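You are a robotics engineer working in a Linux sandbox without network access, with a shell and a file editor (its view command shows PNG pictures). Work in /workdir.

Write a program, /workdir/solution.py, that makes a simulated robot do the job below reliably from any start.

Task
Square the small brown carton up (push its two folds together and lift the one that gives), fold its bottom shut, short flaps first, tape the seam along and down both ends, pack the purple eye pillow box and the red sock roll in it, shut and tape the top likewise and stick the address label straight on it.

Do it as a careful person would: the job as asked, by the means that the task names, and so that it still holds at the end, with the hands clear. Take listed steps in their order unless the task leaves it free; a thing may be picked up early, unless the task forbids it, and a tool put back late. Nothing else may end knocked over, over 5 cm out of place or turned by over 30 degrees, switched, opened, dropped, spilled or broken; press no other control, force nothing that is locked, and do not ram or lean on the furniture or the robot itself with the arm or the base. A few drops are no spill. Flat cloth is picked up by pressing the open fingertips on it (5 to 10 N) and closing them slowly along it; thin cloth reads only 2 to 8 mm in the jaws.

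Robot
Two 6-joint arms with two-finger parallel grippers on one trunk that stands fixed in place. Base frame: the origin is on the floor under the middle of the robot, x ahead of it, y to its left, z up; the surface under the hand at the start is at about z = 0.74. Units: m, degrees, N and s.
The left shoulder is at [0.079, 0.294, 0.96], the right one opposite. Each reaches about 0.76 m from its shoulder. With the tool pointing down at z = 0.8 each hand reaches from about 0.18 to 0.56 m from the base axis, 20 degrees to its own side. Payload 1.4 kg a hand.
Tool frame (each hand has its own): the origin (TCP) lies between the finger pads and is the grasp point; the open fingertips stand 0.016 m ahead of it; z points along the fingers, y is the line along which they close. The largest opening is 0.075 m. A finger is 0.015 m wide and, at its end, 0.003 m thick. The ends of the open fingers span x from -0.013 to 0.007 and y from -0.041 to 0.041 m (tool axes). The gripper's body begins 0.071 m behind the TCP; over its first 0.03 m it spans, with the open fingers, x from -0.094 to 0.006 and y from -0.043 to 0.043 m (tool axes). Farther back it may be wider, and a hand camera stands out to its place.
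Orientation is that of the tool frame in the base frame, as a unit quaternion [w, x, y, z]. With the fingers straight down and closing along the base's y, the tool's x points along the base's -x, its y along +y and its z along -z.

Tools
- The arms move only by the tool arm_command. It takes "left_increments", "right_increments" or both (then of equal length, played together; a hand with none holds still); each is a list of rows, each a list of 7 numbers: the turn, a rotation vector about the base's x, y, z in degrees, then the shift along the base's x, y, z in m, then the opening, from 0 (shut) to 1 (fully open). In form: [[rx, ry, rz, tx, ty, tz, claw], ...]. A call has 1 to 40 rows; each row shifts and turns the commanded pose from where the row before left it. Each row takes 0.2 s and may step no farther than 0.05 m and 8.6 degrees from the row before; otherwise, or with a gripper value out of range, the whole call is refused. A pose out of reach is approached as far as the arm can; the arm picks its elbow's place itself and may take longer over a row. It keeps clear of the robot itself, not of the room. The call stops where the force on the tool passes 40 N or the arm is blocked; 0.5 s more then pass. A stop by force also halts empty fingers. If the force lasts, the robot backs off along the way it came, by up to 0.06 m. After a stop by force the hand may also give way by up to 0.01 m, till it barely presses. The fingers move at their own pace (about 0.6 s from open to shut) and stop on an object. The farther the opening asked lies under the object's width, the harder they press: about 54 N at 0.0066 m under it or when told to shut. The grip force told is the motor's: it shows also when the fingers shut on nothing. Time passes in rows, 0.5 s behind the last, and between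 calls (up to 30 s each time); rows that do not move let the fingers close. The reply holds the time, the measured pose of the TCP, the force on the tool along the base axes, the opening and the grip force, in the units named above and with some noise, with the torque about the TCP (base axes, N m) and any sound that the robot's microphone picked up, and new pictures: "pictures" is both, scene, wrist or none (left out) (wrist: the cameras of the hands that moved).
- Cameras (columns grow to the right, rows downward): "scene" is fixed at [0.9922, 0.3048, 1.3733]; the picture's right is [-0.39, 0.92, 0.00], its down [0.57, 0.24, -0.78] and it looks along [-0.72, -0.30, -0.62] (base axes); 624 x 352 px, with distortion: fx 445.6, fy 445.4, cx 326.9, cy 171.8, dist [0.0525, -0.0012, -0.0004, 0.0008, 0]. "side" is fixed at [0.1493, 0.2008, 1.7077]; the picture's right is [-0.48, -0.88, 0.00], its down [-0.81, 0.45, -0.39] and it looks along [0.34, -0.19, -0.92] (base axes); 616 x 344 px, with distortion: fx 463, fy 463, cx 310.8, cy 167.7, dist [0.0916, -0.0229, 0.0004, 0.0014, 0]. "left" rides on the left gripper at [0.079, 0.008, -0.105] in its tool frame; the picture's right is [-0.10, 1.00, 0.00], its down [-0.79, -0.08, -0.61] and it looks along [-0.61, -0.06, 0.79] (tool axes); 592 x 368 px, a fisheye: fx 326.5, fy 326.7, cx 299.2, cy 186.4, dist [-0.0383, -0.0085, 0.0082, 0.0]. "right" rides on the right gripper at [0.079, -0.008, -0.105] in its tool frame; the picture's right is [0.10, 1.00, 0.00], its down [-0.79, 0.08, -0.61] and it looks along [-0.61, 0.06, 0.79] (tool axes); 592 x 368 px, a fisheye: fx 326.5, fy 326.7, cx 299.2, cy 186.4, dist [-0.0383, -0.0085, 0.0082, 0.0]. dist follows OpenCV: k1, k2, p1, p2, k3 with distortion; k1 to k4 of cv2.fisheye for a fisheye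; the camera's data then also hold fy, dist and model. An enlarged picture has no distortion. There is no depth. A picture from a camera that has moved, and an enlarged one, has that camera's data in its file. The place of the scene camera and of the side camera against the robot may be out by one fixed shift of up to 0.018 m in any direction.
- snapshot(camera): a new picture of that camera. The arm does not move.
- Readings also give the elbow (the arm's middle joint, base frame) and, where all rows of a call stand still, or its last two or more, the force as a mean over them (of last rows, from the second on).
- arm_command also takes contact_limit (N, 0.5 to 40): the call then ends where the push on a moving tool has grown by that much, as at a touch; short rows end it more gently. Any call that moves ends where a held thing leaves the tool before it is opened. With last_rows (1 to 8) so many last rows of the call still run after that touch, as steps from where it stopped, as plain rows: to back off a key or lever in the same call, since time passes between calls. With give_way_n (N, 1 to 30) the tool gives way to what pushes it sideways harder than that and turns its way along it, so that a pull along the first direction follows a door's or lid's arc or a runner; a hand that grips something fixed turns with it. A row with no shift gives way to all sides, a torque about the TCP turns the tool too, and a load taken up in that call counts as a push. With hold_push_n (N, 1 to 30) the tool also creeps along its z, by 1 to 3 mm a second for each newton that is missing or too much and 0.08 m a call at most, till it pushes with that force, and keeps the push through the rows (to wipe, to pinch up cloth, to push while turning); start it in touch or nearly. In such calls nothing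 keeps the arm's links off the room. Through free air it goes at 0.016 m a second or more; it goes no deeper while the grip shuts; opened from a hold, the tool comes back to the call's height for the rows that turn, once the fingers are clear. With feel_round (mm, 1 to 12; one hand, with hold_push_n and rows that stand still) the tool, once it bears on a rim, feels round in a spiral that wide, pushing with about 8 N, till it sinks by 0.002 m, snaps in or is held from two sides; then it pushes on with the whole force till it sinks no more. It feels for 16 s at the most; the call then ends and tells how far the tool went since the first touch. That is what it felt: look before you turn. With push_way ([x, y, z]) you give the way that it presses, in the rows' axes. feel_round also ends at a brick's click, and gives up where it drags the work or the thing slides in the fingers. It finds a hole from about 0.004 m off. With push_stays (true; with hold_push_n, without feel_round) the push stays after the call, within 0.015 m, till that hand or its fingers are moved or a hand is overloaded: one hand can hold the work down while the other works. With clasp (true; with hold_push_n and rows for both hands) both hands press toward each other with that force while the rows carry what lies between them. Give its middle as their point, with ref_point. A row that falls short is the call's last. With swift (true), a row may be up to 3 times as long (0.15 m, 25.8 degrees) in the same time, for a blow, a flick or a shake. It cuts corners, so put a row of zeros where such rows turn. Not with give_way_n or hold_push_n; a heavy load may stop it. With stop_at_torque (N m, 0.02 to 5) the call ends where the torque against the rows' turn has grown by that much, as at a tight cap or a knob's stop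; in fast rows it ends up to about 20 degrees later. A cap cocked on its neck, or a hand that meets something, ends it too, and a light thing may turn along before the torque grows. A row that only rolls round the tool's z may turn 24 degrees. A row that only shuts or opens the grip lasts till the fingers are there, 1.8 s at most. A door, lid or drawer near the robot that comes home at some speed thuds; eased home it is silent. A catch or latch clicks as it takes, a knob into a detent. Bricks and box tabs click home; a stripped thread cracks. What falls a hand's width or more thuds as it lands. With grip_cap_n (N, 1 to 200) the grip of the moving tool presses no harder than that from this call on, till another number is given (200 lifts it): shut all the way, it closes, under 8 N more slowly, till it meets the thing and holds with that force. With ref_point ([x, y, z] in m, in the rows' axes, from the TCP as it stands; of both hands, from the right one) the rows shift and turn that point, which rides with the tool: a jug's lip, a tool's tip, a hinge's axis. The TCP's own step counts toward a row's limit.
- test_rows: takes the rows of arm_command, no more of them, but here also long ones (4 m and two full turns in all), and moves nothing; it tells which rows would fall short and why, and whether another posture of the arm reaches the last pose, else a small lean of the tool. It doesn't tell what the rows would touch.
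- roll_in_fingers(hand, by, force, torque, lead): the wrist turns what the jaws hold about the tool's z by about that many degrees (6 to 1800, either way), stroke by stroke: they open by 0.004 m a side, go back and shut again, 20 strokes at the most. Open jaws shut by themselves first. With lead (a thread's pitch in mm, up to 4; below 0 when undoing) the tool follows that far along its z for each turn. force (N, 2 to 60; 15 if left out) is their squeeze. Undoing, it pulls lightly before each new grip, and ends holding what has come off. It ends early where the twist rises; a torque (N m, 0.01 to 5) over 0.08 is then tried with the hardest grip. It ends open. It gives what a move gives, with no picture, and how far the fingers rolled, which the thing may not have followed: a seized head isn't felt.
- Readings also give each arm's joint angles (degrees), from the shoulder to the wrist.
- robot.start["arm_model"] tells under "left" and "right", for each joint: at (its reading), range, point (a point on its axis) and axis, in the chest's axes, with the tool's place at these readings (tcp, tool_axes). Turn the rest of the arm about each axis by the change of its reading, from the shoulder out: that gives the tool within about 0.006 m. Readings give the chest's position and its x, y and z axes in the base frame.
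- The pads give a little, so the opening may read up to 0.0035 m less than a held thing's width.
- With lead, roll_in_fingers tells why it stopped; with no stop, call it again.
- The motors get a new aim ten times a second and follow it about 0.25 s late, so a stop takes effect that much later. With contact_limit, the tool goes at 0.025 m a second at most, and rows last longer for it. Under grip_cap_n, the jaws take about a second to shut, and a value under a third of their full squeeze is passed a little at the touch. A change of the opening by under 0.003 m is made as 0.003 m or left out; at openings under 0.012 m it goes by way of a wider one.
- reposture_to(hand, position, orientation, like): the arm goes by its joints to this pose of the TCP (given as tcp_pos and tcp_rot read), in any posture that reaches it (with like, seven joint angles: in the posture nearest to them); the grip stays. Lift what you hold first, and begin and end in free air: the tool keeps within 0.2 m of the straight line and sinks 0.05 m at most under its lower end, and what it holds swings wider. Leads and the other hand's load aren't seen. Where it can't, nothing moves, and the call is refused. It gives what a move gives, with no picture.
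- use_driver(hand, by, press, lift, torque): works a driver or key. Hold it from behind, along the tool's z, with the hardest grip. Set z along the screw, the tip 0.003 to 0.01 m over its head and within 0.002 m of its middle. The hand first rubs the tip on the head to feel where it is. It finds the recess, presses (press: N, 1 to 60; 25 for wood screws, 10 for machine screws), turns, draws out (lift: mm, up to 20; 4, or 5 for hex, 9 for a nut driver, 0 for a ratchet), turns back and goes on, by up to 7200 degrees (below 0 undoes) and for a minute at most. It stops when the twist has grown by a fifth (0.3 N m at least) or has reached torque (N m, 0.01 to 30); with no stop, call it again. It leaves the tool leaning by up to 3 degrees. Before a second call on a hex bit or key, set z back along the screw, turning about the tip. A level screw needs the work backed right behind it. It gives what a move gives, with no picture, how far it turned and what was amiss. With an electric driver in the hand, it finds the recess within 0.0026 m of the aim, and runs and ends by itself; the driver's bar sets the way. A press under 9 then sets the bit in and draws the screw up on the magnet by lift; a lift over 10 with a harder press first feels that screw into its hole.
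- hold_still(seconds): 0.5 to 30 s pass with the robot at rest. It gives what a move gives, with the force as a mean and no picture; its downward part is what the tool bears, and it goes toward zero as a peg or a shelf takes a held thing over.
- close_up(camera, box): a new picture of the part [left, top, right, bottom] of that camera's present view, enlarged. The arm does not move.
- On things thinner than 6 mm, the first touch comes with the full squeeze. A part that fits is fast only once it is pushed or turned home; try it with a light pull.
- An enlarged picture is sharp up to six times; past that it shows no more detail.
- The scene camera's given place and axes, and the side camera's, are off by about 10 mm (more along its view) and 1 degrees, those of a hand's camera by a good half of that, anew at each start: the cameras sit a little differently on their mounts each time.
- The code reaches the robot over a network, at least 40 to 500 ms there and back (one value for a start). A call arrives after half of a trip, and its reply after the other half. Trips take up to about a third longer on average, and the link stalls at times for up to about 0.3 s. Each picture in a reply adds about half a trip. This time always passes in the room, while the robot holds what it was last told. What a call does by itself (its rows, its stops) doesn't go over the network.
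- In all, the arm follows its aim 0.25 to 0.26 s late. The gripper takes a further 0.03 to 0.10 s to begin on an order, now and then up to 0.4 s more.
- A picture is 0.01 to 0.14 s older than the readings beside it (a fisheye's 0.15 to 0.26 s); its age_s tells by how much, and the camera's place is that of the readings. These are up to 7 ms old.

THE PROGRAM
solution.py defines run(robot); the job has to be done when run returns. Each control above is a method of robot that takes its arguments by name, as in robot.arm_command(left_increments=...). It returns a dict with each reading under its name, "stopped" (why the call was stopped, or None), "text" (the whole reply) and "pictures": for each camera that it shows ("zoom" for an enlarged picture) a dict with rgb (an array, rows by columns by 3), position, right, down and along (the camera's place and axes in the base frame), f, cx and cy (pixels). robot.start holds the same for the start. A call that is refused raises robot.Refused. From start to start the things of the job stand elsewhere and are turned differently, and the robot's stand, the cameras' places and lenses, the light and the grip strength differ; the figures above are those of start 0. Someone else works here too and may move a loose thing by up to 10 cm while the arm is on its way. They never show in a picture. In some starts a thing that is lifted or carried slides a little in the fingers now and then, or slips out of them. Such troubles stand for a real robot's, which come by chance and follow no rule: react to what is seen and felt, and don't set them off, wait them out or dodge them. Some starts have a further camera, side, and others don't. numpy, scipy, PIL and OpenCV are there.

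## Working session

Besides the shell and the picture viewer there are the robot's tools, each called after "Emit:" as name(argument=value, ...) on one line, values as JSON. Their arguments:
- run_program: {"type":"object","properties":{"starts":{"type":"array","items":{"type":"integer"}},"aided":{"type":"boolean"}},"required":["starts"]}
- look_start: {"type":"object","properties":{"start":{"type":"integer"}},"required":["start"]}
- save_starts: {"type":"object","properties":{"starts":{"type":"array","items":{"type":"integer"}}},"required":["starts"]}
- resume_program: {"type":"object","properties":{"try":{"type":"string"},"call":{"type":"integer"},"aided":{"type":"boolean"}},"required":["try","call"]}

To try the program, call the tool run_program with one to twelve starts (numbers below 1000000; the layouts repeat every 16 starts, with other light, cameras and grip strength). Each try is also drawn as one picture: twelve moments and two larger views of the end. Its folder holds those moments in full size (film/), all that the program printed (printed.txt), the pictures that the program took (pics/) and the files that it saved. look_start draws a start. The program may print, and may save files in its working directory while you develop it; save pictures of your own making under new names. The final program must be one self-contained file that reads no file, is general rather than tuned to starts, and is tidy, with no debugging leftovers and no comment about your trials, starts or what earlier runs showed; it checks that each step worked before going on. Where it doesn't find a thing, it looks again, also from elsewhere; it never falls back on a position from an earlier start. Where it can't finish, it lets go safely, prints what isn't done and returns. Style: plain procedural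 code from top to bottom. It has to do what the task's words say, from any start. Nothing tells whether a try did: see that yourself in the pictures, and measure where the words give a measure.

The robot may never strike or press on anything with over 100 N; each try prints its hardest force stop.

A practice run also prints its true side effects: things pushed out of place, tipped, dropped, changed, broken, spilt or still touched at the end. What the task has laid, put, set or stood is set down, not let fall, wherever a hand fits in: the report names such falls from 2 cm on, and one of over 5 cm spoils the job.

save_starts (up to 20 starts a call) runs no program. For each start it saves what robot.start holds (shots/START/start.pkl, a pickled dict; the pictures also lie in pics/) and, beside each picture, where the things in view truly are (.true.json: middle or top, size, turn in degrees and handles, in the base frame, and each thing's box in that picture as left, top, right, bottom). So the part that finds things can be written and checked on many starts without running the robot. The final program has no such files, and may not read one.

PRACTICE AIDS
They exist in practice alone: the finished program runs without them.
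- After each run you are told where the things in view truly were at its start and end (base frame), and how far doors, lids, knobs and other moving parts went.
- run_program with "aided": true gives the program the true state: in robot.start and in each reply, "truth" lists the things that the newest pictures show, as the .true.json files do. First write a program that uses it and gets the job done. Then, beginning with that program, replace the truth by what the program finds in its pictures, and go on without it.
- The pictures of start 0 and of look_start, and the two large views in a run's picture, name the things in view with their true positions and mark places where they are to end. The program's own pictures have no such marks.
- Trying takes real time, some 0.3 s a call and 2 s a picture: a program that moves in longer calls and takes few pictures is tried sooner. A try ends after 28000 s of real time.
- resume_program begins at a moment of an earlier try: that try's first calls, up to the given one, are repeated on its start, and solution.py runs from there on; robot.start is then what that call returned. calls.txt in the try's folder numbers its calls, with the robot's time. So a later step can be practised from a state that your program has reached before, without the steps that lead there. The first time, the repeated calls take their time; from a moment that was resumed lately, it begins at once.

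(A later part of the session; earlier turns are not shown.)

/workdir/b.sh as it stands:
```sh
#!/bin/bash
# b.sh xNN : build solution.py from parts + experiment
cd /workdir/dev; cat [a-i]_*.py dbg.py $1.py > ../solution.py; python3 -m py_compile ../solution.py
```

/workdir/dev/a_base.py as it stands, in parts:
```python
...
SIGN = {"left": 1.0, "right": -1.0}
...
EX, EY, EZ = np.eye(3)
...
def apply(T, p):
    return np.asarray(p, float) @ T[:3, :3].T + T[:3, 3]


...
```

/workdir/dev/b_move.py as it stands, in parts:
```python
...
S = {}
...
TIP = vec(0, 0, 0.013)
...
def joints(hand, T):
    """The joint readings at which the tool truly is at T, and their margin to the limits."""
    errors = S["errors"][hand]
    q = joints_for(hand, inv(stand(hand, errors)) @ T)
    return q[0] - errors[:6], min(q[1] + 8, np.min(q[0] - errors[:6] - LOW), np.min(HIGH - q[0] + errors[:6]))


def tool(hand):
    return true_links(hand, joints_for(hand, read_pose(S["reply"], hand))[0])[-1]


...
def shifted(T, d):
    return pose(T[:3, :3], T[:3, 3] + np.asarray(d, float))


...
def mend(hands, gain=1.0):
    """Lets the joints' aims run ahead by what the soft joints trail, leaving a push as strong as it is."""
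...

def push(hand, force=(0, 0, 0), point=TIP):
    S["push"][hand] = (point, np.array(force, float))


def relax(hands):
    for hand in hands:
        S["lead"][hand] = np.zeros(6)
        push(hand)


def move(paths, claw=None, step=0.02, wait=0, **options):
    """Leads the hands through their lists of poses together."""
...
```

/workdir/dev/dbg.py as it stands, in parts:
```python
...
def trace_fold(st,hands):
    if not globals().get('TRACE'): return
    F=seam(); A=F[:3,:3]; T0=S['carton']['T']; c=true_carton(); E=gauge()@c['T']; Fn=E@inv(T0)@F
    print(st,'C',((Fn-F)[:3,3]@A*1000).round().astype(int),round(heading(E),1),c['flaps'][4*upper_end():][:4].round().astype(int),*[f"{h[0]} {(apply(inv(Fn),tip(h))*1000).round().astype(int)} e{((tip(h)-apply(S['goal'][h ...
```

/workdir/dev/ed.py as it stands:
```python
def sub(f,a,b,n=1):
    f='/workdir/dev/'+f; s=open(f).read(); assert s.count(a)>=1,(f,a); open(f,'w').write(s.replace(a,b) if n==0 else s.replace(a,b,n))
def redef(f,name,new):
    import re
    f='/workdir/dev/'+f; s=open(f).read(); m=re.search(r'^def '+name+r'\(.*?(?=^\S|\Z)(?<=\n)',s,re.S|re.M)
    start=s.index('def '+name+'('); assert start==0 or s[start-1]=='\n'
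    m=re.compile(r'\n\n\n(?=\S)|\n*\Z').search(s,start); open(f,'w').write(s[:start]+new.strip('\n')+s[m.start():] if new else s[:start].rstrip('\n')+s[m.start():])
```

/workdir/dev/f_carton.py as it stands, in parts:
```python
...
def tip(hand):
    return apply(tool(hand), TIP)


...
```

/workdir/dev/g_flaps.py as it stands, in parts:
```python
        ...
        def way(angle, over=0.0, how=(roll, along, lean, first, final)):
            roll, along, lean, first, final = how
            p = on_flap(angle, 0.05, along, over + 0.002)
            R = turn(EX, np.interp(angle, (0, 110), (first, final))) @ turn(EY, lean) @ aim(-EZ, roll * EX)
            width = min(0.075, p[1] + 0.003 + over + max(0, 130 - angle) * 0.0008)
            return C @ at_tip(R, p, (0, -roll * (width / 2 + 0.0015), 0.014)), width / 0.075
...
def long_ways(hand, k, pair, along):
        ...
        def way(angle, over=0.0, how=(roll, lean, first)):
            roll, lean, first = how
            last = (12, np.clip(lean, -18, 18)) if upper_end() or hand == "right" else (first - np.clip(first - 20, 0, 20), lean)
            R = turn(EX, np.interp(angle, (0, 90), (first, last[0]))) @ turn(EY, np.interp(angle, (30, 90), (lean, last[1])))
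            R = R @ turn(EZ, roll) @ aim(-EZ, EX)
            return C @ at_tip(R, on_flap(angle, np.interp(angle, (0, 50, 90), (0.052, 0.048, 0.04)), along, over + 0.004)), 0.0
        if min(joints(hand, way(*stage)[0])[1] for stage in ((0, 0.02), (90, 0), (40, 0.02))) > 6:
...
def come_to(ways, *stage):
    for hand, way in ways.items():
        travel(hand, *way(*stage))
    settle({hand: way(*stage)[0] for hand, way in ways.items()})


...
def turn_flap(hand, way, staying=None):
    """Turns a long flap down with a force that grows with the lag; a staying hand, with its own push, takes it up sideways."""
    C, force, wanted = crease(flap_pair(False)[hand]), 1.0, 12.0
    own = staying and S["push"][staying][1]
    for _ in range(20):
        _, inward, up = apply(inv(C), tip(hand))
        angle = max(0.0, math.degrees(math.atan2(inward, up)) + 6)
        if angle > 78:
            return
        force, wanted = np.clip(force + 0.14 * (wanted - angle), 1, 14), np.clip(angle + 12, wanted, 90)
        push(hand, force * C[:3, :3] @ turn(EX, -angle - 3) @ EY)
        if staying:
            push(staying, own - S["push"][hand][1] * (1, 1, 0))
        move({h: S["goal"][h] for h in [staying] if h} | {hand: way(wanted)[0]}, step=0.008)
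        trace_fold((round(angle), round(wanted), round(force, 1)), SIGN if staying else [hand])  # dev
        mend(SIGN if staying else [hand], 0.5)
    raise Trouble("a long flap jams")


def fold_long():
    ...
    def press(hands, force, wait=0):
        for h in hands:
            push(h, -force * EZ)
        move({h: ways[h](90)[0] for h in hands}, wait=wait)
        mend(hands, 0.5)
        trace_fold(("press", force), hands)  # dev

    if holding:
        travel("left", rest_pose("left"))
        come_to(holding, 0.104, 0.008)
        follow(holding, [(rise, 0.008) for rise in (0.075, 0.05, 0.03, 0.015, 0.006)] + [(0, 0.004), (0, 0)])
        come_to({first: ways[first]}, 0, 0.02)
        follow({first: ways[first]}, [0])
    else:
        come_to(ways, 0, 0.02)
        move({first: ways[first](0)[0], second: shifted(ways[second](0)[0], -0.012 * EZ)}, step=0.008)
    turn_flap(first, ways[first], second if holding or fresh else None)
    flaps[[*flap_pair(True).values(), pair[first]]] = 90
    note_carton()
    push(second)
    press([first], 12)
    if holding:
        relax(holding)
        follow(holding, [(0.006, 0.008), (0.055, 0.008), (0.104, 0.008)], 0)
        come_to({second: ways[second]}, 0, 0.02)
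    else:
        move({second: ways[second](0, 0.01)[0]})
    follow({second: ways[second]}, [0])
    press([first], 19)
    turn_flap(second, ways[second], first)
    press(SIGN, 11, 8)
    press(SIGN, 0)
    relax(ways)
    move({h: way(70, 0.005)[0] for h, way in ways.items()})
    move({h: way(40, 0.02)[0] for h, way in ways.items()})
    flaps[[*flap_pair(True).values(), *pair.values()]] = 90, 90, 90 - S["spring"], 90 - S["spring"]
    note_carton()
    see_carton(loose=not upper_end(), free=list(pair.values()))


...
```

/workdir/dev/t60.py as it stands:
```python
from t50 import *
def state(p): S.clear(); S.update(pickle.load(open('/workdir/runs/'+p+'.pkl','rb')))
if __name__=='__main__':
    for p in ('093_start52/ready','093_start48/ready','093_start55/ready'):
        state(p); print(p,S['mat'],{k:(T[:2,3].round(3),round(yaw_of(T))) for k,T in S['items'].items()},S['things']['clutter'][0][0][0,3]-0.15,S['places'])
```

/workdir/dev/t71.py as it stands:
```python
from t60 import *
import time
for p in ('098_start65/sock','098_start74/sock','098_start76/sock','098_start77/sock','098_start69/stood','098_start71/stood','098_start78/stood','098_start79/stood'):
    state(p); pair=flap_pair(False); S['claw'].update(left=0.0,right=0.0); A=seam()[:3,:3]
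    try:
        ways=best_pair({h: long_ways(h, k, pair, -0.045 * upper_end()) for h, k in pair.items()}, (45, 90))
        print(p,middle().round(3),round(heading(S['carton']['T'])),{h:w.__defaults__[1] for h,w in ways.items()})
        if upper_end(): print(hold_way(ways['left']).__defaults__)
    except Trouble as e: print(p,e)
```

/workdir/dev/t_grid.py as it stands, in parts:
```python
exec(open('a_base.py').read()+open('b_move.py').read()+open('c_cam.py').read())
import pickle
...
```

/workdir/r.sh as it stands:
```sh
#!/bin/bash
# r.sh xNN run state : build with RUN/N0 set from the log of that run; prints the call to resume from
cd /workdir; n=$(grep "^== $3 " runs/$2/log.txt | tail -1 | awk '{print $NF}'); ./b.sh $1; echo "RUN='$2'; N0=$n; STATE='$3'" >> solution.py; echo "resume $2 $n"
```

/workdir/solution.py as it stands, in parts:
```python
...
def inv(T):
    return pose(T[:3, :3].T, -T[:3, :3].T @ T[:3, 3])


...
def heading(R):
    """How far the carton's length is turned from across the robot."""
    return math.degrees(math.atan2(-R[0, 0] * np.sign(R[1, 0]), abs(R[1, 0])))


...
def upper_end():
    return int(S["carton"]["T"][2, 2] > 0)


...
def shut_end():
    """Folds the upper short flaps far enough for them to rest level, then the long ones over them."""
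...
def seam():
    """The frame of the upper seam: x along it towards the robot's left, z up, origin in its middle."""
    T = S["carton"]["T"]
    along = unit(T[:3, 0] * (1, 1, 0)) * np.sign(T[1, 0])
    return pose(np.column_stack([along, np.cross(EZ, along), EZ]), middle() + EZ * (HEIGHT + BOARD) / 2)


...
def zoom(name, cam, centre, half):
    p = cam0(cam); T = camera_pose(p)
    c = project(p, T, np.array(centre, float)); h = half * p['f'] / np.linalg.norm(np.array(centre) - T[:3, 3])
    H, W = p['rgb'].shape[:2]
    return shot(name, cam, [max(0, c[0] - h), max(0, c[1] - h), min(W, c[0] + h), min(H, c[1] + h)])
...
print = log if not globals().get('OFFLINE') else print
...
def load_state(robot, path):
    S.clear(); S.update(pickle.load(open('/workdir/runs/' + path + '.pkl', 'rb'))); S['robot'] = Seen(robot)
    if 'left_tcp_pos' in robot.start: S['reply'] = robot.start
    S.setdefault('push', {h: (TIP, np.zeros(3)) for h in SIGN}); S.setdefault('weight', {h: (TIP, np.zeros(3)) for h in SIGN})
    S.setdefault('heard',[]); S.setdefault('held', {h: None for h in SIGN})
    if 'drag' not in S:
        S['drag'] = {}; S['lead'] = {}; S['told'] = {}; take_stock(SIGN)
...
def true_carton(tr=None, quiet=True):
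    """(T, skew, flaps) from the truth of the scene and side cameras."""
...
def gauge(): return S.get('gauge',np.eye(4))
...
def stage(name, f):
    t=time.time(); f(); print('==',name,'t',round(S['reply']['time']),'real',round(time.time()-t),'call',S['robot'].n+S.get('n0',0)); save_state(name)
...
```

```bash
cd /workdir; cat runs/103_start65/log.txt | cut -c1-220; cd dev; timeout 500 python3 t71.py
```

```text
== short t 801 real 0 call 497
  rated 0.98
  rated hold 0.6
(0, 0) C [-3 -7  0] 43.5 [ 0 89  4 86] r [-49  58  -4] e[ 1 -8  8]
[[-0.1, -0.2, -1.0, 1.0, -0.0, -0.1]]
0 C [-3 -7  0] 43.5 [ 1 89  4 86] l [-46 -83  45] e[-2 -9 -6]
[[-0.7, 0.4, -0.5, 0.6, 0.8, -0.1]]
(0, 12, np.float64(2.7)) C [-3 -7  0] 43.5 [ 7 89  4 86] l [-46 -76  45] e[ -2 -13  -4] r [-49  57  -3] e[ 1 -9  9]
(0, 12, np.float64(4.4)) C [-3 -7  0] 43.5 [10 89  5 86] l [-46 -74  46] e[ -2 -11  -3] r [-49  56  -4] e[  1 -10   8]
(0, 12, np.float64(6.0)) C [-3 -7  0] 43.5 [13 89  5 86] l [-45 -70  48] e[-1 -7 -2] r [-49  55  -4] e[  1 -11   8]
(4, 16, np.float64(7.1)) C [-3 -7  0] 43.5 [21 89  6 87] l [-45 -60  57] e[-1  0  8] r [-49  55  -4] e[  1 -11   8]
(14, 26, np.float64(7.4)) C [-3 -7  0] 43.5 [38 89  6 87] l [-42 -41  52] e[ 1 11  6] r [-49  55  -4] e[  1 -11   7]
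(33, 45, np.float64(6.5)) C [-3 -7  0] 43.5 [54 89  7 88] l [-42 -28  39] e[ 0 10  2] r [-49  55  -5] e[  1 -11   7]
(51, 63, np.float64(5.6)) C [-3 -7  0] 43.5 [69 89  7 88] l [-43 -21  24] e[-1 10  0] r [-49  56  -5] e[ 1 -9  7]
(68, 80, np.float64(5.0)) C [-3 -7  0] 43.5 [82 90  6 89] l [-44 -19  10] e[-1  9 -2] r [-49  57  -5] e[ 1 -9  7]
('press', 12) C [-3 -7  0] 43.5 [90 90  6 90] l [-44 -20  -1] e[-1  8 -5]
0 C [-3 -7  0] 43.5 [90 90 -1 90] r [-39  93  47] e[ 1  2 -3]
[[0.0, -0.8, -0.6, 1.0, 0.0, 0.0]]
('press', 19) C [-3 -7  0] 43.5 [90 90 -1 90] l [-43 -20  -2] e[ 0  8 -6]
(0, 12, np.float64(2.7)) C [-3 -7  0] 43.5 [90 90  3 90] l [-42 -19  -2] e[ 0  9 -6] r [-39  79  51] e[ 1 -1  1]
(13, 25, np.float64(2.6)) C [-3 -8  0] 43.5 [90 90  7 90] l [-43 -20  -2] e[-1  8 -6] r [-39  76  39] e[ 1  7 -7]
(19, 31, np.float64(3.4)) C [-3 -8  0] 43.5 [90 90  9 90] l [-43 -20  -2] e[ 0  9 -6] r [-38  74  39] e[ 2  9 -5]
(22, 34, np.float64(4.6)) C [-3 -8  0] 43.5 [90 90 12 90] l [-42 -19  -2] e[ 0  9 -6] r [-39  71  39] e[ 1  9 -4]
(25, 37, np.float64(5.8)) C [-3 -7  0] 43.5 [90 90 14 90] l [-42 -19  -2] e[ 0  9 -6] r [-39  70  38] e[ 1 10 -3]
(27, 39, np.float64(7.3)) C [-3 -8  0] 43.5 [90 90 17 90] l [-42 -19  -2] e[ 0  9 -6] r [-39  67  38] e[ 1  9 -2]
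(30, 42, np.float64(8.5)) C [-3 -8  0] 43.5 [90 90 20 90] l [-42 -19  -2] e[ 0  9 -6] r [-39  65  38] e[ 1  8 -1]
(34, 46, np.float64(9.7)) C [-3 -8  0] 43.5 [90 90 25 90] l [-42 -18  -2] e[ 0 10 -6] r [-40  62  36] e[1 7 0]
(38, 50, np.float64(10.8)) C [-3 -8  0] 43.5 [90 90 31 90] l [-42 -19  -2] e[ 0  9 -6] r [-39  58  34] e[1 5 0]
(44, 56, np.float64(11.6)) C [-3 -8  0] 43.5 [90 90 38 90] l [-42 -19  -2] e[ 0  9 -6] r [-40  53  31] e[1 3 2]
(51, 63, np.float64(12.4)) C [-3 -8  0] 43.5 [90 90 49 90] l [-43 -20  -2] e[-1  8 -6] r [-40  48  26] e[1 0 1]
(60, 72, np.float64(12.8)) C [-3 -8  0] 43.6 [90 90 58 90] l [-43 -20  -2] e[ 0  8 -6] r [-40  44  21] e[ 1 -1  4]
(67, 79, np.float64(13.4)) C [-3 -8  0] 43.6 [90 90 68 90] l [-43 -21  -2] e[-1  7 -6] r [-41  42  16] e[-1 -3  4]
(75, 87, np.float64(14.0)) C [-3 -8  0] 43.6 [90 90 77 90] l [-43 -22  -2] e[-1  6 -6] r [-40  39   9] e[ 0 -6  2]
('press', 11) C [ -3 -10   0] 43.5 [90 90 76 90] l [-44 -29  -1] e[-2 -4 -5] r [-42  42   9] e[-1 -6  5]
('press', 0) C [ -3 -25   0] 45.3 [89 90 49 90] l [-44 -46   3] e[  1 -37  -2] r [-40  53  23] e[ -2 -10  19]
20 see t 874 mid [0.434 0.025 0.792] hd 42.9 sk 90.0 sh 0.67 [57 90 42 90] | off [-2  1  0] 0.3 sk 88 [53 89 41 88]
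== shut1 t 874 real 0 call 605
  rated 0.97
098_start65/sock [0.422 0.016 0.792] 42 {'left': (60, 30, 25), 'right': (180, -30, 55)}
  rated hold 0.6
(0.0, (1, 10, 5))
  rated 0.97
098_start74/sock [0.422 0.012 0.792] 41 {'left': (60, 30, 25), 'right': (180, -30, 55)}
  rated hold 0.64
(0.0, (1, 6, 5))
  rated 0.97
098_start76/sock [0.434 0.01  0.792] 42 {'left': (60, 30, 25), 'right': (180, -30, 55)}
  rated hold 0.6
(0.0, (1, 10, 5))
  rated 0.97
098_start77/sock [0.423 0.009 0.792] 42 {'left': (60, 30, 25), 'right': (180, -30, 55)}
  rated hold 0.6
(0.0, (1, 10, 5))
  rated 0.73
098_start69/stood [ 0.465 -0.129  0.867] 43 {'left': (330, 45, 55), 'right': (180, 0, 55)}
  rated 0.73
098_start71/stood [ 0.462 -0.126  0.867] 43 {'left': (330, 45, 55), 'right': (180, 0, 55)}
  rated 1.02
098_start78/stood [ 0.421 -0.12   0.867] 41 {'left': (90, 30, 25), 'right': (180, 0, 55)}
  rated 0.91
098_start79/stood [ 0.415 -0.098  0.867] 43 {'left': (90, 30, 40), 'right': (180, 0, 55)}
```

```bash
cd /workdir/dev && cat > /tmp/e1.py <<'EOF'
from ed import *
sub('g_flaps.py', '(0.052, 0.048, 0.04))', '(0.055, 0.052, 0.045))')
sub('b_move.py', '''def push(hand,''', '''def anchor(hand):
    """Takes the place where the hand has come to rest as its goal; its aim stays."""
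    S["lead"][hand] = S["lead"][hand] + joints(hand, S["goal"][hand])[0] - joints(hand, tool(hand))[0]
    S["goal"][hand] = tool(hand)


def push(hand,''')
sub('g_flaps.py', '''    own = staying and S["push"][staying][1]
''', '''    own = staying and S["push"][staying][1]
    if staying:
        anchor(staying)
''')
sub('g_flaps.py', '''        if angle > 78:
''', '''        if angle > 80 or angle > 65 and force == 14:
''')
sub('g_flaps.py', '''        move({h: ways[h](90)[0] for h in hands}, wait=wait)
        mend(hands, 0.5)
''', '''        move({h: S["goal"][h] for h in hands}, wait=wait)
''')
sub('g_flaps.py', '''        come_to({first: ways[first]}, 0, 0.02)
''', '''        push("right", -5 * EZ)
        move({"right": S["goal"]["right"]})
        drift = (tip("right") - apply(S["goal"]["right"], TIP)) * (1, 1, 0)
        ways, holding = ({h: lambda *stage, way=way: (shifted(way(*stage)[0], drift), way(*stage)[1]) for h, way in w.items()} for w in (ways, holding))
        S["carton"]["T"] = shifted(S["carton"]["T"], drift)
        trace_fold(drift.round(3), holding)  # dev
        come_to({first: ways[first]}, 0, 0.02)
''')
sub('g_flaps.py', '''    push(second)
    press([first], 12)
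''', '''    push(second)
    move({first: ways[first](90)[0], second: S["goal"][second]}, step=0.008)
    press([first], 12)
''')
sub('g_flaps.py', '''    press(SIGN, 11, 8)
    press(SIGN, 0)
    relax(ways)
''', '''    move({second: ways[second](90)[0]}, step=0.008)
    press(SIGN, 14, 8)
    relax(ways)
    move({h: tool(h) for h in SIGN})
    trace_fold("off", SIGN)  # dev
''')
sub('g_flaps.py', '-0.012 * EZ)}, step', '-0.014 * EZ)}, step')
sub('g_flaps.py', 'round(force, 1)), SIGN if', 'round(float(force), 1)), SIGN if')
EOF
PYTHONPATH=. python3 /tmp/e1.py; timeout 500 python3 t71.py | grep -v rated; cd ..; ./r.sh x53 098_start69 stood
```

```text
098_start65/sock [0.422 0.016 0.792] 42 {'left': (30, 45, 40), 'right': (0, 15, 55)}
(0.0, (1, 10, 5))
098_start74/sock [0.422 0.012 0.792] 41 {'left': (30, 45, 40), 'right': (0, 15, 55)}
(0.0, (1, 6, 5))
098_start76/sock [0.434 0.01  0.792] 42 {'left': (60, 45, 40), 'right': (180, -30, 40)}
(0.0, (1, 10, 5))
098_start77/sock [0.423 0.009 0.792] 42 {'left': (30, 45, 40), 'right': (0, 15, 55)}
(0.0, (1, 10, 5))
098_start69/stood [ 0.465 -0.129  0.867] 43 {'left': (330, 45, 55), 'right': (180, 0, 55)}
098_start71/stood [ 0.462 -0.126  0.867] 43 {'left': (330, 45, 55), 'right': (180, 0, 55)}
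098_start78/stood [ 0.421 -0.12   0.867] 41 {'left': (90, 30, 25), 'right': (210, 0, 55)}
098_start79/stood [ 0.415 -0.098  0.867] 43 {'left': (90, 30, 25), 'right': (180, 0, 55)}
resume 098_start69 181
```

Emit:
resume_program(try="098_start69", call=181, aided=true)

```text
start 69: the program ran to its end; ended at 468 s after 126 calls; force stops 0; side effects: none; picture: runs/104_start69/film.png
truly, at the start (base frame, m): purple eye pillow box middle [0.43, 0.283, 0.758], turned -179.0 degrees; small brown carton inside top [0.442, 0.085, 0.818], turned -99.0 degrees; red sock roll middle [0.439, -0.248, 0.76], turned -108.0 degrees; address label middle [0.526, 0.343, 0.815], turned -80.0 degrees; small brown carton back bottom flap middle [0.375, -0.057, 0.751], turned to 0.0 degrees (shut 90.0, open 0.0); small brown carton right bottom flap middle [0.374, -0.092, 0.744], turned to -0.0 degrees (shut 90.0, open 0.0); small brown carton back wall middle [0.463, -0.07, 0.751], turned to 178.0 degrees (shut 90.0, open 0.0); small brown carton front bottom flap middle [0.398, 0.092, 0.742], turned to 0.0 degrees (shut 90.0, open 0.0); small brown carton right wall middle [0.458, -0.105, 0.744], turned to 2.0 degrees (shut 90.0, open 0.0); small brown carton left bottom flap middle [0.407, 0.126, 0.748], turned to 0.0 degrees (shut 90.0, open 0.0); small brown carton left wall middle [0.491, 0.113, 0.748], turned to 2.0 degrees (shut 90.0, open 0.0); small brown carton back top flap middle [0.551, -0.084, 0.751], turned to 0.0 degrees (shut 90.0, open 0.0); small brown carton front top flap middle [0.574, 0.064, 0.742], turned to 0.0 degrees (shut 90.0, open 0.0); small brown carton left top flap middle [0.575, 0.1, 0.748], turned to 0.0 degrees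 (shut 90.0, open 0.0); label feeder middle [0.552, 0.348, 0.777], turned -80.0 degrees
truly, at the end (base frame, m): small brown carton middle [0.406, -0.177, 0.866], turned -49.0 degrees; purple eye pillow box middle [0.393, 0.341, 0.758], turned -179.0 degrees; small brown carton inside top [0.464, -0.127, 0.911], turned -49.0 degrees; red sock roll middle [0.38, -0.353, 0.76], turned -168.0 degrees; address label middle [0.526, 0.343, 0.815], turned -80.0 degrees; small brown carton front bottom flap middle [0.429, -0.157, 0.94], turned to 53.3 degrees (shut 90.0, open 0.0); small brown carton left bottom flap middle [0.416, -0.075, 0.914], turned to 89.1 degrees (shut 90.0, open 0.0); small brown carton left wall middle [0.393, -0.045, 0.866], turned to 87.4 degrees (shut 90.0, open 0.0); small brown carton back bottom flap middle [0.503, -0.101, 0.941], turned to 51.5 degrees (shut 90.0, open 0.0); small brown carton right bottom flap middle [0.515, -0.184, 0.914], turned to 89.1 degrees (shut 90.0, open 0.0); small brown carton back wall middle [0.526, -0.082, 0.866], turned to 92.6 degrees (shut 90.0, open 0.0); small brown carton right wall middle [0.539, -0.214, 0.866], turned to 87.4 degrees (shut 90.0, open 0.0); small brown carton left top flap middle [0.393, -0.045, 0.782], turned to 1.3 degrees (shut 90.0, open 0.0); small brown carton front top flap middle [0.407, -0.176, 0.778], turned to 2.1 degrees (shut 90.0, open 0.0); small brown carton right top flap middle [0.539, -0.214, 0.782], turned to 0.0 degrees (shut 90.0, open 0.0); red tape gun middle [0.471, -0.502, 0.769], turned 48.0 degrees
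truly, parts that move: small brown carton back bottom flap turns from 90 (shut) to 0 (open) degrees: 0 at the start, -1.1 to 90.3 on the way, 51.5 at the end; small brown carton right bottom flap turns from 90 (shut) to 0 (open) degrees: -0 at the start, -0 to 156.4 on the way, 89.1 at the end; small brown carton back wall turns from 90 (shut) to 0 (open) degrees: 178 at the start, 45 to 178 on the way, 92.6 at the end; small brown carton front bottom flap turns from 90 (shut) to 0 (open) degrees: 0 at the start, -0.4 to 90.3 on the way, 53.3 at the end; small brown carton right wall turns from 90 (shut) to 0 (open) degrees: 2 at the start, 2 to 135 on the way, 87.4 at the end; small brown carton left bottom flap turns from 90 (shut) to 0 (open) degrees: 0 at the start, 0 to 153.2 on the way, 89.1 at the end; small brown carton left wall turns from 90 (shut) to 0 (open) degrees: 2 at the start, 2 to 135 on the way, 87.4 at the end; small brown carton back top flap turns from 90 (shut) to 0 (open) degrees: 0 at the start, -0.4 to 3.3 on the way, 2 at the end
```

```bash
cd /workdir; cat runs/104_start69/log.txt | cut -c1-220
```

```text
6 see t 352 mid [ 0.465 -0.129  0.867] hd 42.7 sk 86.9 sh 0.79 [3 0 0 0] | off [-2 -2  0] 0.3 sk 87 [0 0 0 0]
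  rated 0.83
7 see t 398 mid [ 0.463 -0.126  0.867] hd 44.2 sk 87.8 sh 0.69 [ 3 93  0 96] | off [-4 -2  0] 0.5 sk 87 [ 0 97  0 98]
== short t 398 real 0 call 214
  rated 0.99
(0, 12, 2.7) C [ 0 -2  0] 43.1 [ 7 92  3 90] l [  2 -80  35] e[ 2  4 -1] r [ 4 75 50] e[ 3  2 -3]
(11, 23, 2.9) C [-1 -5  0] 41.8 [11 92  5 88] l [  1 -78  37] e[0 2 1] r [ 5 70 49] e[ 4  3 -1]
(19, 31, 3.3) C [-1 -7  0] 41.5 [15 89  6 88] l [  1 -77  38] e[-1  1  1] r [ 4 67 48] e[3 5 2]
(25, 37, 4.2) C [-1 -8  0] 41.6 [19 89  7 88] l [  1 -77  37] e[-1  1  1] r [ 3 65 43] e[ 2  7 -1]
(31, 43, 5.1) C [-1 -9  0] 41.7 [22 89  8 88] l [  1 -76  37] e[-1  1  1] r [ 3 63 39] e[ 2  9 -2]
(35, 47, 6.1) C [ -1 -10   0] 41.8 [28 89  8 88] l [  1 -76  37] e[-1  1  1] r [ 3 59 38] e[ 1  7 -1]
(41, 53, 7.0) C [ -1 -10   0] 41.7 [36 89  8 88] l [  2 -75  38] e[-1  1  1] r [ 3 53 34] e[1 5 0]
(49, 61, 7.6) C [ -1 -10   0] 41.7 [46 89  8 88] l [  2 -76  40] e[0 1 3] r [ 3 47 28] e[1 2 0]
(59, 71, 7.9) C [ -1 -10   0] 41.7 [58 89  7 88] l [  2 -76  40] e[0 0 3] r [ 2 42 22] e[ 0 -1  2]
(68, 80, 8.2) C [-2 -9  0] 41.6 [67 89  6 88] l [  2 -78  40] e[ 0 -1  3] r [ 2 39 16] e[ 0 -2  4]
(76, 88, 8.9) C [-1 -9  0] 41.7 [76 89  5 88] l [  2 -80  39] e[ 0 -2  2] r [ 2 37  9] e[-1 -3  3]
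('press', 12) C [-1 -6  0] 41.6 [86 90  1 89] r [ 0 37  2] e[-2 -1 -3]
0 C [-1 -4  0] 41.6 [90 90  2 90] l [  2 -83  48] e[ 0 -4 -6]
[[-0.7, 0.6, -0.4, 0.7, 0.6, -0.4]]
('press', 19) C [-1 -3  0] 41.7 [90 90  2 90] r [ 0 39 -2] e[-2  3 -6]
(0, 12, 2.7) C [-1 -3  0] 41.7 [90 90  7 90] l [  1 -76  48] e[-1 -8 -5] r [ 2 35 -1] e[ 1 -3  1]
(3, 15, 3.9) C [-1 -3  0] 41.7 [90 90  9 90] l [  1 -73  48] e[-1 -8 -4] r [ 2 35 -1] e[ 1 -3  1]
(7, 19, 5.1) C [-1 -3  0] 41.7 [90 90 12 90] l [  2 -69  48] e[ 0 -8 -3] r [ 1 35 -1] e[ 1 -3  1]
(11, 23, 6.2) C [-1 -3  0] 41.6 [90 90 14 90] l [  2 -67  49] e[ 0 -9 -1] r [ 2 35 -1] e[ 1 -3  1]
(14, 26, 7.5) C [-1 -3  0] 41.7 [90 90 24 90] l [  1 -57  49] e[ 0 -2 -1] r [ 2 35  0] e[ 1 -3  1]
(24, 36, 7.7) C [-1 -3  0] 41.7 [90 90 45 90] l [  4 -33  48] e[ 4 14  3] r [ 0 36 -1] e[-1 -2  1]
(45, 57, 6.4) C [-1 -3  0] 41.6 [90 90 60 90] l [  1 -26  32] e[1 8 1] r [ 0 37 -1] e[-1 -1  1]
(61, 73, 5.8) C [-1 -2  0] 41.7 [90 90 71 90] l [ -1 -28  20] e[0 2 2] r [-1 37 -2] e[-1  0  0]
(72, 84, 6.1) C [-1 -2  0] 41.7 [90 90 77 90] l [ -1 -31  12] e[ 0 -1  2] r [ 0 38 -2] e[0 1 0]
(80, 90, 6.6) C [-1 -2  0] 41.7 [90 90 86 90] l [  1 -31   4] e[ 2 -1  0] r [ 0 39 -2] e[0 1 0]
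('press', 14) C [-1 -2  0] 41.7 [90 90 90 90] l [  4 -33  -4] e[ 4 -3 -8] r [ 0 38 -1] e[0 1 1]
off C [-1 -5  0] 41.7 [81 90 84 90] l [ -1 -30   8] e[-5  0 12] r [ 2 36  7] e[ 2 -5  8]
8 see t 468 mid [ 0.467 -0.124  0.867] hd 41.5 sk 87.9 sh 0.63 [54 90 48 90] | off [-1  0  0] 0.2 sk 87 [53 89 52 89]
== shut1 t 468 real 0 call 307
```

```bash
cd /workdir; ./r.sh x53 101_start65 short
```

```text
resume 101_start65 497
```

Emit:
resume_program(try="101_start65", call=497, aided=true)

```text
start 65: the program ran to its end; ended at 874 s after 108 calls; force stops 0; side effects: none; picture: runs/105_start65/film.png
truly, at the start (base frame, m): small brown carton middle [0.478, -0.006, 0.742], turned -100.0 degrees; purple eye pillow box middle [0.428, 0.217, 0.758], turned 174.0 degrees; small brown carton inside top [0.434, 0.002, 0.818], turned -100.0 degrees; red sock roll middle [0.425, -0.303, 0.76], turned -84.0 degrees; address label middle [0.576, 0.331, 0.815], turned -94.0 degrees; small brown carton back bottom flap middle [0.364, -0.138, 0.751], turned to 0.0 degrees (shut 90.0, open 0.0); small brown carton left bottom flap middle [0.401, 0.043, 0.748], turned to 0.0 degrees (shut 90.0, open 0.0); small brown carton back wall middle [0.452, -0.154, 0.751], turned to 178.0 degrees (shut 90.0, open 0.0); small brown carton front bottom flap middle [0.391, 0.01, 0.742], turned to 0.0 degrees (shut 90.0, open 0.0); small brown carton left wall middle [0.484, 0.028, 0.748], turned to 2.0 degrees (shut 90.0, open 0.0); small brown carton back top flap middle [0.539, -0.169, 0.751], turned to 0.0 degrees (shut 90.0, open 0.0); small brown carton front top flap middle [0.566, -0.022, 0.742], turned to 0.0 degrees (shut 90.0, open 0.0); small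 brown carton left top flap middle [0.568, 0.013, 0.748], turned to 0.0 degrees (shut 90.0, open 0.0); label feeder middle [0.602, 0.329, 0.777], turned -94.0 degrees
truly, at the end (base frame, m): small brown carton middle [0.466, 0.071, 0.792], turned -47.0 degrees; red sock roll middle [0.46, 0.018, 0.767], turned -132.0 degrees; address label middle [0.576, 0.331, 0.815], turned -94.0 degrees; small brown carton back top flap middle [0.38, -0.019, 0.868], turned to 49.9 degrees (shut 90.0, open 0.0); small brown carton right top flap middle [0.462, -0.038, 0.84], turned to 88.7 degrees (shut 90.0, open 0.0); small brown carton front top flap middle [0.444, 0.05, 0.866], turned to 53.3 degrees (shut 90.0, open 0.0); small brown carton back wall middle [0.359, -0.039, 0.792], turned to 92.5 degrees (shut 90.0, open 0.0); small brown carton left top flap middle [0.363, 0.071, 0.84], turned to 89.2 degrees (shut 90.0, open 0.0); small brown carton left wall middle [0.335, 0.097, 0.792], turned to 87.5 degrees (shut 90.0, open 0.0); small brown carton right wall middle [0.49, -0.065, 0.792], turned to 87.5 degrees (shut 90.0, open 0.0); small brown carton right bottom flap middle [0.462, -0.038, 0.745], turned to 89.7 degrees (shut 90.0, open 0.0)
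truly, parts that move: small brown carton back bottom flap turns from 90 (shut) to 0 (open) degrees: 0 at the start, 0 to 90.1 on the way, 90 at the end; small brown carton left bottom flap turns from 90 (shut) to 0 (open) degrees: 0 at the start, 0 to 89.8 on the way, 89.7 at the end; small brown carton back wall turns from 90 (shut) to 0 (open) degrees: 178 at the start, 92.5 to 178 on the way, 92.5 at the end; small brown carton front bottom flap turns from 90 (shut) to 0 (open) degrees: 0 at the start, 0 to 90.1 on the way, 90 at the end; small brown carton left wall turns from 90 (shut) to 0 (open) degrees: 2 at the start, 2 to 87.5 on the way, 87.5 at the end; small brown carton back top flap turns from 90 (shut) to 0 (open) degrees: 0 at the start, -1.1 to 90.3 on the way, 49.9 at the end; small brown carton front top flap turns from 90 (shut) to 0 (open) degrees: 0 at the start, 0 to 90.3 on the way, 53.3 at the end; small brown carton left top flap turns from 90 (shut) to 0 (open) degrees: 0 at the start, 0 to 90.1 on the way, 89.2 at the end
```

```bash
cd /workdir; cat runs/105_start65/log.txt | cut -c1-200; grep -v "^  !" runs/098_start76/log.txt | sed -n '/== sock/,$p' | cut -c1-200 | head -20;  grep -v "^  !" runs/098_start79/log.txt | sed -n '/== stood/,$p' | cut -c1-200 | head -20
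```

```text
== short t 801 real 0 call 497
  rated 0.97
  rated hold 0.6
(0, 0) C [-3 -6  0] 43.4 [ 0 89  4 86] r [-51  58  -4] e[ 0 -7  8]
[[-0.1, -0.2, -1.0, 1.0, -0.0, -0.1]]
[0.005 0.004 0.   ] C [-2  0  0] 43.4 [ 0 89  4 86] r [-52  52  -4] e[-1 -6  8]
0 C [-2  0  0] 43.5 [ 1 89  4 86] l [-48 -89  49] e[-2 -2 -4]
[[-0.7, 0.5, -0.5, 0.6, 0.8, -0.2]]
(0, 12, 2.7) C [-3  0  0] 43.5 [ 7 89  4 86] l [-47 -82  49] e[-2 -6 -4] r [-51  51  -3] e[ 0 -1  1]
(5, 17, 3.6) C [-2  0  0] 43.5 [10 89  4 86] l [-47 -79  48] e[-1 -8 -3] r [-50  51  -3] e[ 2 -2  1]
(9, 21, 4.8) C [-2  0  0] 43.4 [12 89  4 86] l [-45 -77  49] e[ 0 -9 -2] r [-52  50  -3] e[ 0 -2  1]
(12, 24, 6.1) C [-2  0  0] 43.4 [14 89  4 86] l [-45 -74  49] e[ 0 -9  0] r [-51  50  -3] e[ 1 -3  1]
(14, 26, 7.4) C [-3  0  0] 43.5 [22 89  4 86] l [-45 -66  51] e[ 0 -3  2] r [-50  50  -3] e[ 2 -3  1]
(23, 35, 7.9) C [-2  0  0] 43.5 [42 89  4 86] l [-43 -46  46] e[ 1 10  0] r [-50  50  -3] e[ 1 -3  1]
(43, 55, 6.7) C [-2  0  0] 43.5 [54 89  4 86] l [-44 -37  36] e[0 6 4] r [-52  51  -4] e[ 0 -1  0]
(56, 68, 6.7) C [-2  0  0] 43.5 [68 89  4 87] l [-45 -30  23] e[-1  9  1] r [-52  51  -4] e[ 0 -1  0]
(70, 82, 6.3) C [-3  0  0] 43.5 [80 89  4 89] l [-45 -28  11] e[-1  8  1] r [-50  52  -4] e[ 1 -1  0]
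('press', 12) C [-2  0  0] 43.5 [90 90  4 90] l [-44 -23  -1] e[-1  7 -5]
0 C [-2  0  0] 43.5 [90 90 -1 90] r [-38  86  51] e[ 3  2 -3]
[[0.3, -0.8, -0.6, 1.0, 0.2, 0.2]]
('press', 19) C [-2  0  0] 43.5 [90 90 -1 90] l [-44 -24  -1] e[ 0  7 -5]
(0, 12, 2.7) C [-2  0  0] 43.5 [90 90  8 90] l [-44 -21  -1] e[0 2 0] r [-36  76  49] e[ 5  4 -4]
(8, 20, 3.2) C [-2  0  0] 43.5 [90 90 12 90] l [-44 -21  -1] e[0 3 0] r [-37  72  49] e[ 4  7 -2]
(13, 25, 4.3) C [-2  0  0] 43.5 [90 90 14 90] l [-43 -20  -1] e[0 3 0] r [-37  69  48] e[ 4  9 -1]
(15, 27, 5.6) C [-2  0  0] 43.5 [90 90 16 90] l [-43 -19  -1] e[0 4 0] r [-38  67  48] e[3 9 0]
(18, 30, 6.9) C [-2  0  0] 43.5 [90 90 20 90] l [-43 -19  -1] e[0 5 0] r [-41  63  46] e[ 0  7 -1]
(23, 35, 7.9) C [-2  0  0] 43.5 [90 90 28 90] l [-43 -19  -1] e[0 5 0] r [-44  54  50] e[-3  2  4]
(31, 43, 8.5) C [-2  0  0] 43.5 [90 90 37 90] l [-43 -19  -1] e[0 4 0] r [-44  46  45] e[-3  0  4]
(40, 52, 8.9) C [-2  0  0] 43.5 [90 90 49 90] l [-44 -20  -1] e[0 3 0] r [-45  38  38] e[-3 -3  3]
(52, 64, 8.9) C [-2  0  0] 43.5 [90 90 60 90] l [-44 -23  -1] e[0 1 0] r [-45  31  29] e[-3 -5  3]
(63, 75, 9.0) C [-2  0  0] 43.5 [90 90 70 90] l [-44 -23  -1] e[0 0 0] r [-45  27  19] e[-3 -6  3]
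(74, 86, 9.2) C [-2  0  0] 43.5 [90 90 83 90] l [-44 -23  -2] e[0 0 0] r [-45  25   8] e[-3 -8  1]
('press', 14) C [-2  0  0] 43.5 [90 90 90 90] l [-45 -24  -1] e[-1 -1  0] r [-46  26   0] e[-4 -7 -4]
off C [-2  0  0] 43.5 [90 90 88 90] l [-46 -19   3] e[-1  6  3] r [-45  23   5] e[ 1 -4  5]
20 see t 874 mid [0.424 0.016 0.792] hd 43.3 sk 90.0 sh 0.67 [54 90 48 90] | off [0 0 0] 0.2 sk 88 [53 89 50 89]
== shut1 t 874 real 0 call 605
== sock t 896 real 65 call 581
18 see t 904 mid [0.435 0.012 0.792] hd 42.3 sk 90.0 sh 0.77 [ 3 -3  0  3] | off [3 0 0] 1.3 sk 88 [-1  1  1 -2]
  rated 1.16
19 see t 952 mid [ 0.458 -0.023  0.792] hd 37.1 sk 90.0 sh 0.68 [  3   9   0 117] | off [ 4 -1  0] 0.2 sk 88 [-1 11  1  1]
RETRY t 952 call 622 the short flaps do not stay down ['shut_end']
== trouble2 622
20 see t 970 mid [ 0.458 -0.022  0.792] hd 38.7 sk 90.0 sh 0.66 [ 3  6  0 12] | off [4 0 0] 1.4 sk 88 [-1 11  1  1]
  slide left 0.44
  slide right 0.71
21 see t 1004 mid [0.428 0.01  0.792] hd 41.1 sk 90.0 sh 0.76 [ 3  6  0 12] | off [4 1 0] 0.7 sk 88 [-1 11  1  1]
  rated 1.17
22 see t 1050 mid [0.436 0.001 0.792] hd 41.6 sk 90.0 sh 0.80 [ 3 99  0  3] | off [4 0 0] 0.7 sk 88 [-1 96  1  1]
RETRY t 1050 call 691 the short flaps do not stay down ['shut_end']
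== trouble3 691
23 see t 1066 mid [0.437 0.001 0.792] hd 41.7 sk 90.0 sh 0.72 [ 3 99  0  9] | off [5 0 0] 0.9 sk 88 [-1 96  1  1]
  rated 1.16
24 see t 1113 mid [0.382 0.051 0.792] hd 39.3 sk 90.0 sh 0.66 [ 3 93  0  9] | off [1 1 0] 1.4 sk 88 [-1 96  1  4]
25 see t 1120 mid [0.383 0.055 0.792] hd 34.6 sk 90.0 sh 0.59 [ 3 96  0  9] | off [2 5 0] 3.4 sk 88 [-1 96  1  4]
RETRY t 1120 call 743 the short flaps do not stay down ['shut_end']
== trouble4 743
== stood t 386 real 298 call 214
9 see t 389 mid [ 0.415 -0.098  0.867] hd 43.3 sk 76.0 sh 0.87 [ 0 -3  0  3] | off [ 2 -2  0] 0.8 sk 79 [0 0 0 0]
  rated 0.94
10 see t 429 mid [ 0.403 -0.089  0.867] hd 48.0 sk 88.4 sh 0.62 [ 0 63  0 54] | off [-2 -1  0] 0.5 sk 88 [ 2 61 -2 49]
RETRY t 429 call 242 the short flaps do not stay down ['shut_end']
== trouble1 242
11 see t 448 mid [ 0.403 -0.091  0.867] hd 48.0 sk 88.6 sh 0.72 [ 3 60 -3 51] | off [-2 -3  0] 0.5 sk 88 [ 2 61 -2 49]
  rated 0.94
12 see t 486 mid [ 0.404 -0.088  0.867] hd 47.4 sk 88.1 sh 0.76 [ 3 57 -3 63] | off [-1 -1  0] 1.0 sk 88 [ 1 61 -2 60]
RETRY t 486 call 278 the short flaps do not stay down ['shut_end']
== trouble2 278
13 see t 503 mid [ 0.402 -0.089  0.867] hd 48.0 sk 87.4 sh 0.61 [ 3 60 -6 63] | off [-3 -2  0] 0.4 sk 88 [ 1 61 -2 60]
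  rated 0.93
14 see t 540 mid [ 0.405 -0.086  0.867] hd 48.4 sk 87.7 sh 0.74 [ 3 60 -6 66] | off [0 0 0] 0.2 sk 87 [ 0 61 -2 60]
RETRY t 540 call 313 the short flaps do not stay down ['shut_end']
== trouble3 313
15 see t 558 mid [ 0.403 -0.085  0.867] hd 47.0 sk 88.7 sh 0.61 [ 0 60 -6 63] | off [-2  1  0] 1.6 sk 87 [ 0 61 -2 60]
  rated 0.93
16 see t 593 mid [ 0.405 -0.086  0.867] hd 48.6 sk 87.6 sh 0.69 [ 0 60 -6 66] | off [0 0 0] 0.1 sk 88 [-1 61 -2 60]
RETRY t 593 call 346 the short flaps do not stay down ['shut_end']
```

```bash
cd /workdir
cat > dev/x56.py <<'EOF'
RUN=None; TRACE=1
def trace_short(st,ways):
    F=seam(); A=F[:3,:3]; T0=S['carton']['T']; c=true_carton(); E=gauge()@c['T']; Fn=E@inv(T0)@F
    def fingers(h):
        w=S['reply'][h+'_grip_width']/2+0.0015; P=apply(inv(Fn)@tool(h),[(0,-w,0.014),(0,w,0.014)]); P=P[np.argsort(np.abs(P[:,0]))]
        return f"{h[0]} {(P[0]*1000).round().astype(int)}{(P[1]*1000).round().astype(int)} e{((tip(h)-apply(S['goal'][h],TIP))@A*1000).round().astype(int)}"
    print(np.round(st),'C',((Fn-F)[:3,3]@A*1000).round().astype(int),round(heading(E)),round(c['skew']),c['flaps'][4*upper_end():][:4].round().astype(int),*[fingers(h) for h in ways])
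@guarded
def run(robot):
    global follow, fold_long
    load_state(robot,RUN+'/'+STATE); S['n0']=N0
    plain=follow
    def traced(ways,stages,*a,**k):
        if stages[0]==0: print({h:[(tool(h)[:3,i]@seam()[:3,:3]).round(1).tolist() for i in (2,1)] for h in ways},S['spring'])
        for st in stages:
            plain(ways,[st],*a,**k); trace_short(st,ways)
            if any(abs(st-p)<4.5 for p in globals().get('PICS',())): S['k']=S.get('k',0)+1; zoom('f%d'%S['k'],'scene',apply(seam(),(0,0,0.02)),0.19)
    follow=traced; fold_long=lambda: (stage('short',lambda:0),1/0)
    shut_end()
EOF
./r.sh x56 098_start76 sock; echo "PICS=[27,63]" >> solution.py
```

```text
resume 098_start76 581
```

Emit:
resume_program(try="098_start76", call=581, aided=true)

```text
start 76: the program ran to its end; ended at 957 s after 80 calls; force stops 0; side effects: none; picture: runs/106_start76/film.png
truly, at the start (base frame, m): small brown carton middle [0.474, 0.125, 0.742], turned -69.0 degrees; purple eye pillow box middle [0.522, 0.315, 0.758], turned 91.0 degrees; small brown carton inside top [0.432, 0.109, 0.818], turned -69.0 degrees; red sock roll middle [0.377, -0.159, 0.76], turned 64.0 degrees; address label middle [0.598, 0.485, 0.815], turned -102.0 degrees; small brown carton front bottom flap middle [0.391, 0.094, 0.742], turned to 0.0 degrees (shut 90.0, open 0.0); small brown carton back bottom flap middle [0.444, -0.047, 0.751], turned to 0.0 degrees (shut 90.0, open 0.0); small brown carton left bottom flap middle [0.382, 0.128, 0.748], turned to 0.0 degrees (shut 90.0, open 0.0); small brown carton back wall middle [0.527, -0.015, 0.751], turned to 178.0 degrees (shut 90.0, open 0.0); small brown carton left wall middle [0.462, 0.158, 0.748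], turned to 2.0 degrees (shut 90.0, open 0.0); small brown carton left top flap middle [0.541, 0.188, 0.748], turned to 0.0 degrees (shut 90.0, open 0.0); small brown carton front top flap middle [0.557, 0.156, 0.742], turned to 0.0 degrees (shut 90.0, open 0.0); small brown carton back top flap middle [0.61, 0.016, 0.751], turned to 0.0 degrees (shut 90.0, open 0.0); red tape gun middle [0.503, -0.293, 0.769], turned 1.0 degrees
truly, at the end (base frame, m): small brown carton middle [0.507, 0.028, 0.792], turned -53.0 degrees; purple eye pillow box middle [0.441, -0.064, 0.765], turned 38.0 degrees; small brown carton inside top [0.446, -0.018, 0.748], turned -53.0 degrees; red sock roll middle [0.493, -0.024, 0.767], turned 38.0 degrees; address label middle [0.598, 0.485, 0.815], turned -102.0 degrees; small brown carton back top flap middle [0.389, -0.069, 0.881], turned to 1.0 degrees (shut 90.0, open 0.0); small brown carton left top flap middle [0.385, 0.062, 0.877], turned to 11.6 degrees (shut 90.0, open 0.0); small brown carton back wall middle [0.388, -0.069, 0.792], turned to 91.9 degrees (shut 90.0, open 0.0); small brown carton left wall middle [0.38, 0.068, 0.792], turned to 88.1 degrees (shut 90.0, open 0.0); small brown carton right top flap middle [0.515, -0.109, 0.877], turned to 1.3 degrees (shut 90.0, open 0.0); small brown carton front top flap middle [0.508, 0.028, 0.881], turned to -0.8 degrees (shut 90.0, open 0.0); small brown carton back bottom flap middle [0.419, -0.046, 0.742], turned to 90.1 degrees (shut 90.0, open 0.0); small brown carton left bottom flap middle [0.404, 0.039, 0.746], turned to 89.8 degrees (shut 90.0, open 0.0); small brown carton right wall middle [0.516, -0.109, 0.792], turned to 88.1 degrees (shut 90.0, open 0.0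); small brown carton right bottom flap middle [0.492, -0.08, 0.746], turned to 89.8 degrees (shut 90.0, open 0.0); small brown carton front bottom flap middle [0.477, 0.005, 0.742], turned to 90.1 degrees (shut 90.0, open 0.0)
truly, parts that move: small brown carton front bottom flap turns from 90 (shut) to 0 (open) degrees: 0 at the start, -5.5 to 90.3 on the way, 90.1 at the end; small brown carton back bottom flap turns from 90 (shut) to 0 (open) degrees: 0 at the start, -4.8 to 90.3 on the way, 90.1 at the end; small brown carton left bottom flap turns from 90 (shut) to 0 (open) degrees: 0 at the start, 0 to 152 on the way, 89.8 at the end; small brown carton back wall turns from 90 (shut) to 0 (open) degrees: 178 at the start, 45 to 178 on the way, 91.9 at the end; small brown carton left wall turns from 90 (shut) to 0 (open) degrees: 2 at the start, 2 to 135 on the way, 88.1 at the end; small brown carton left top flap turns from 90 (shut) to 0 (open) degrees: 0 at the start, 0 to 28.7 on the way, 11.6 at the end; small brown carton front top flap turns from 90 (shut) to 0 (open) degrees: 0 at the start, -1 to 1.9 on the way, -0.8 at the end; small brown carton back top flap turns from 90 (shut) to 0 (open) degrees: 0 at the start, -0.5 to 1 on the way, 1 at the end
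```

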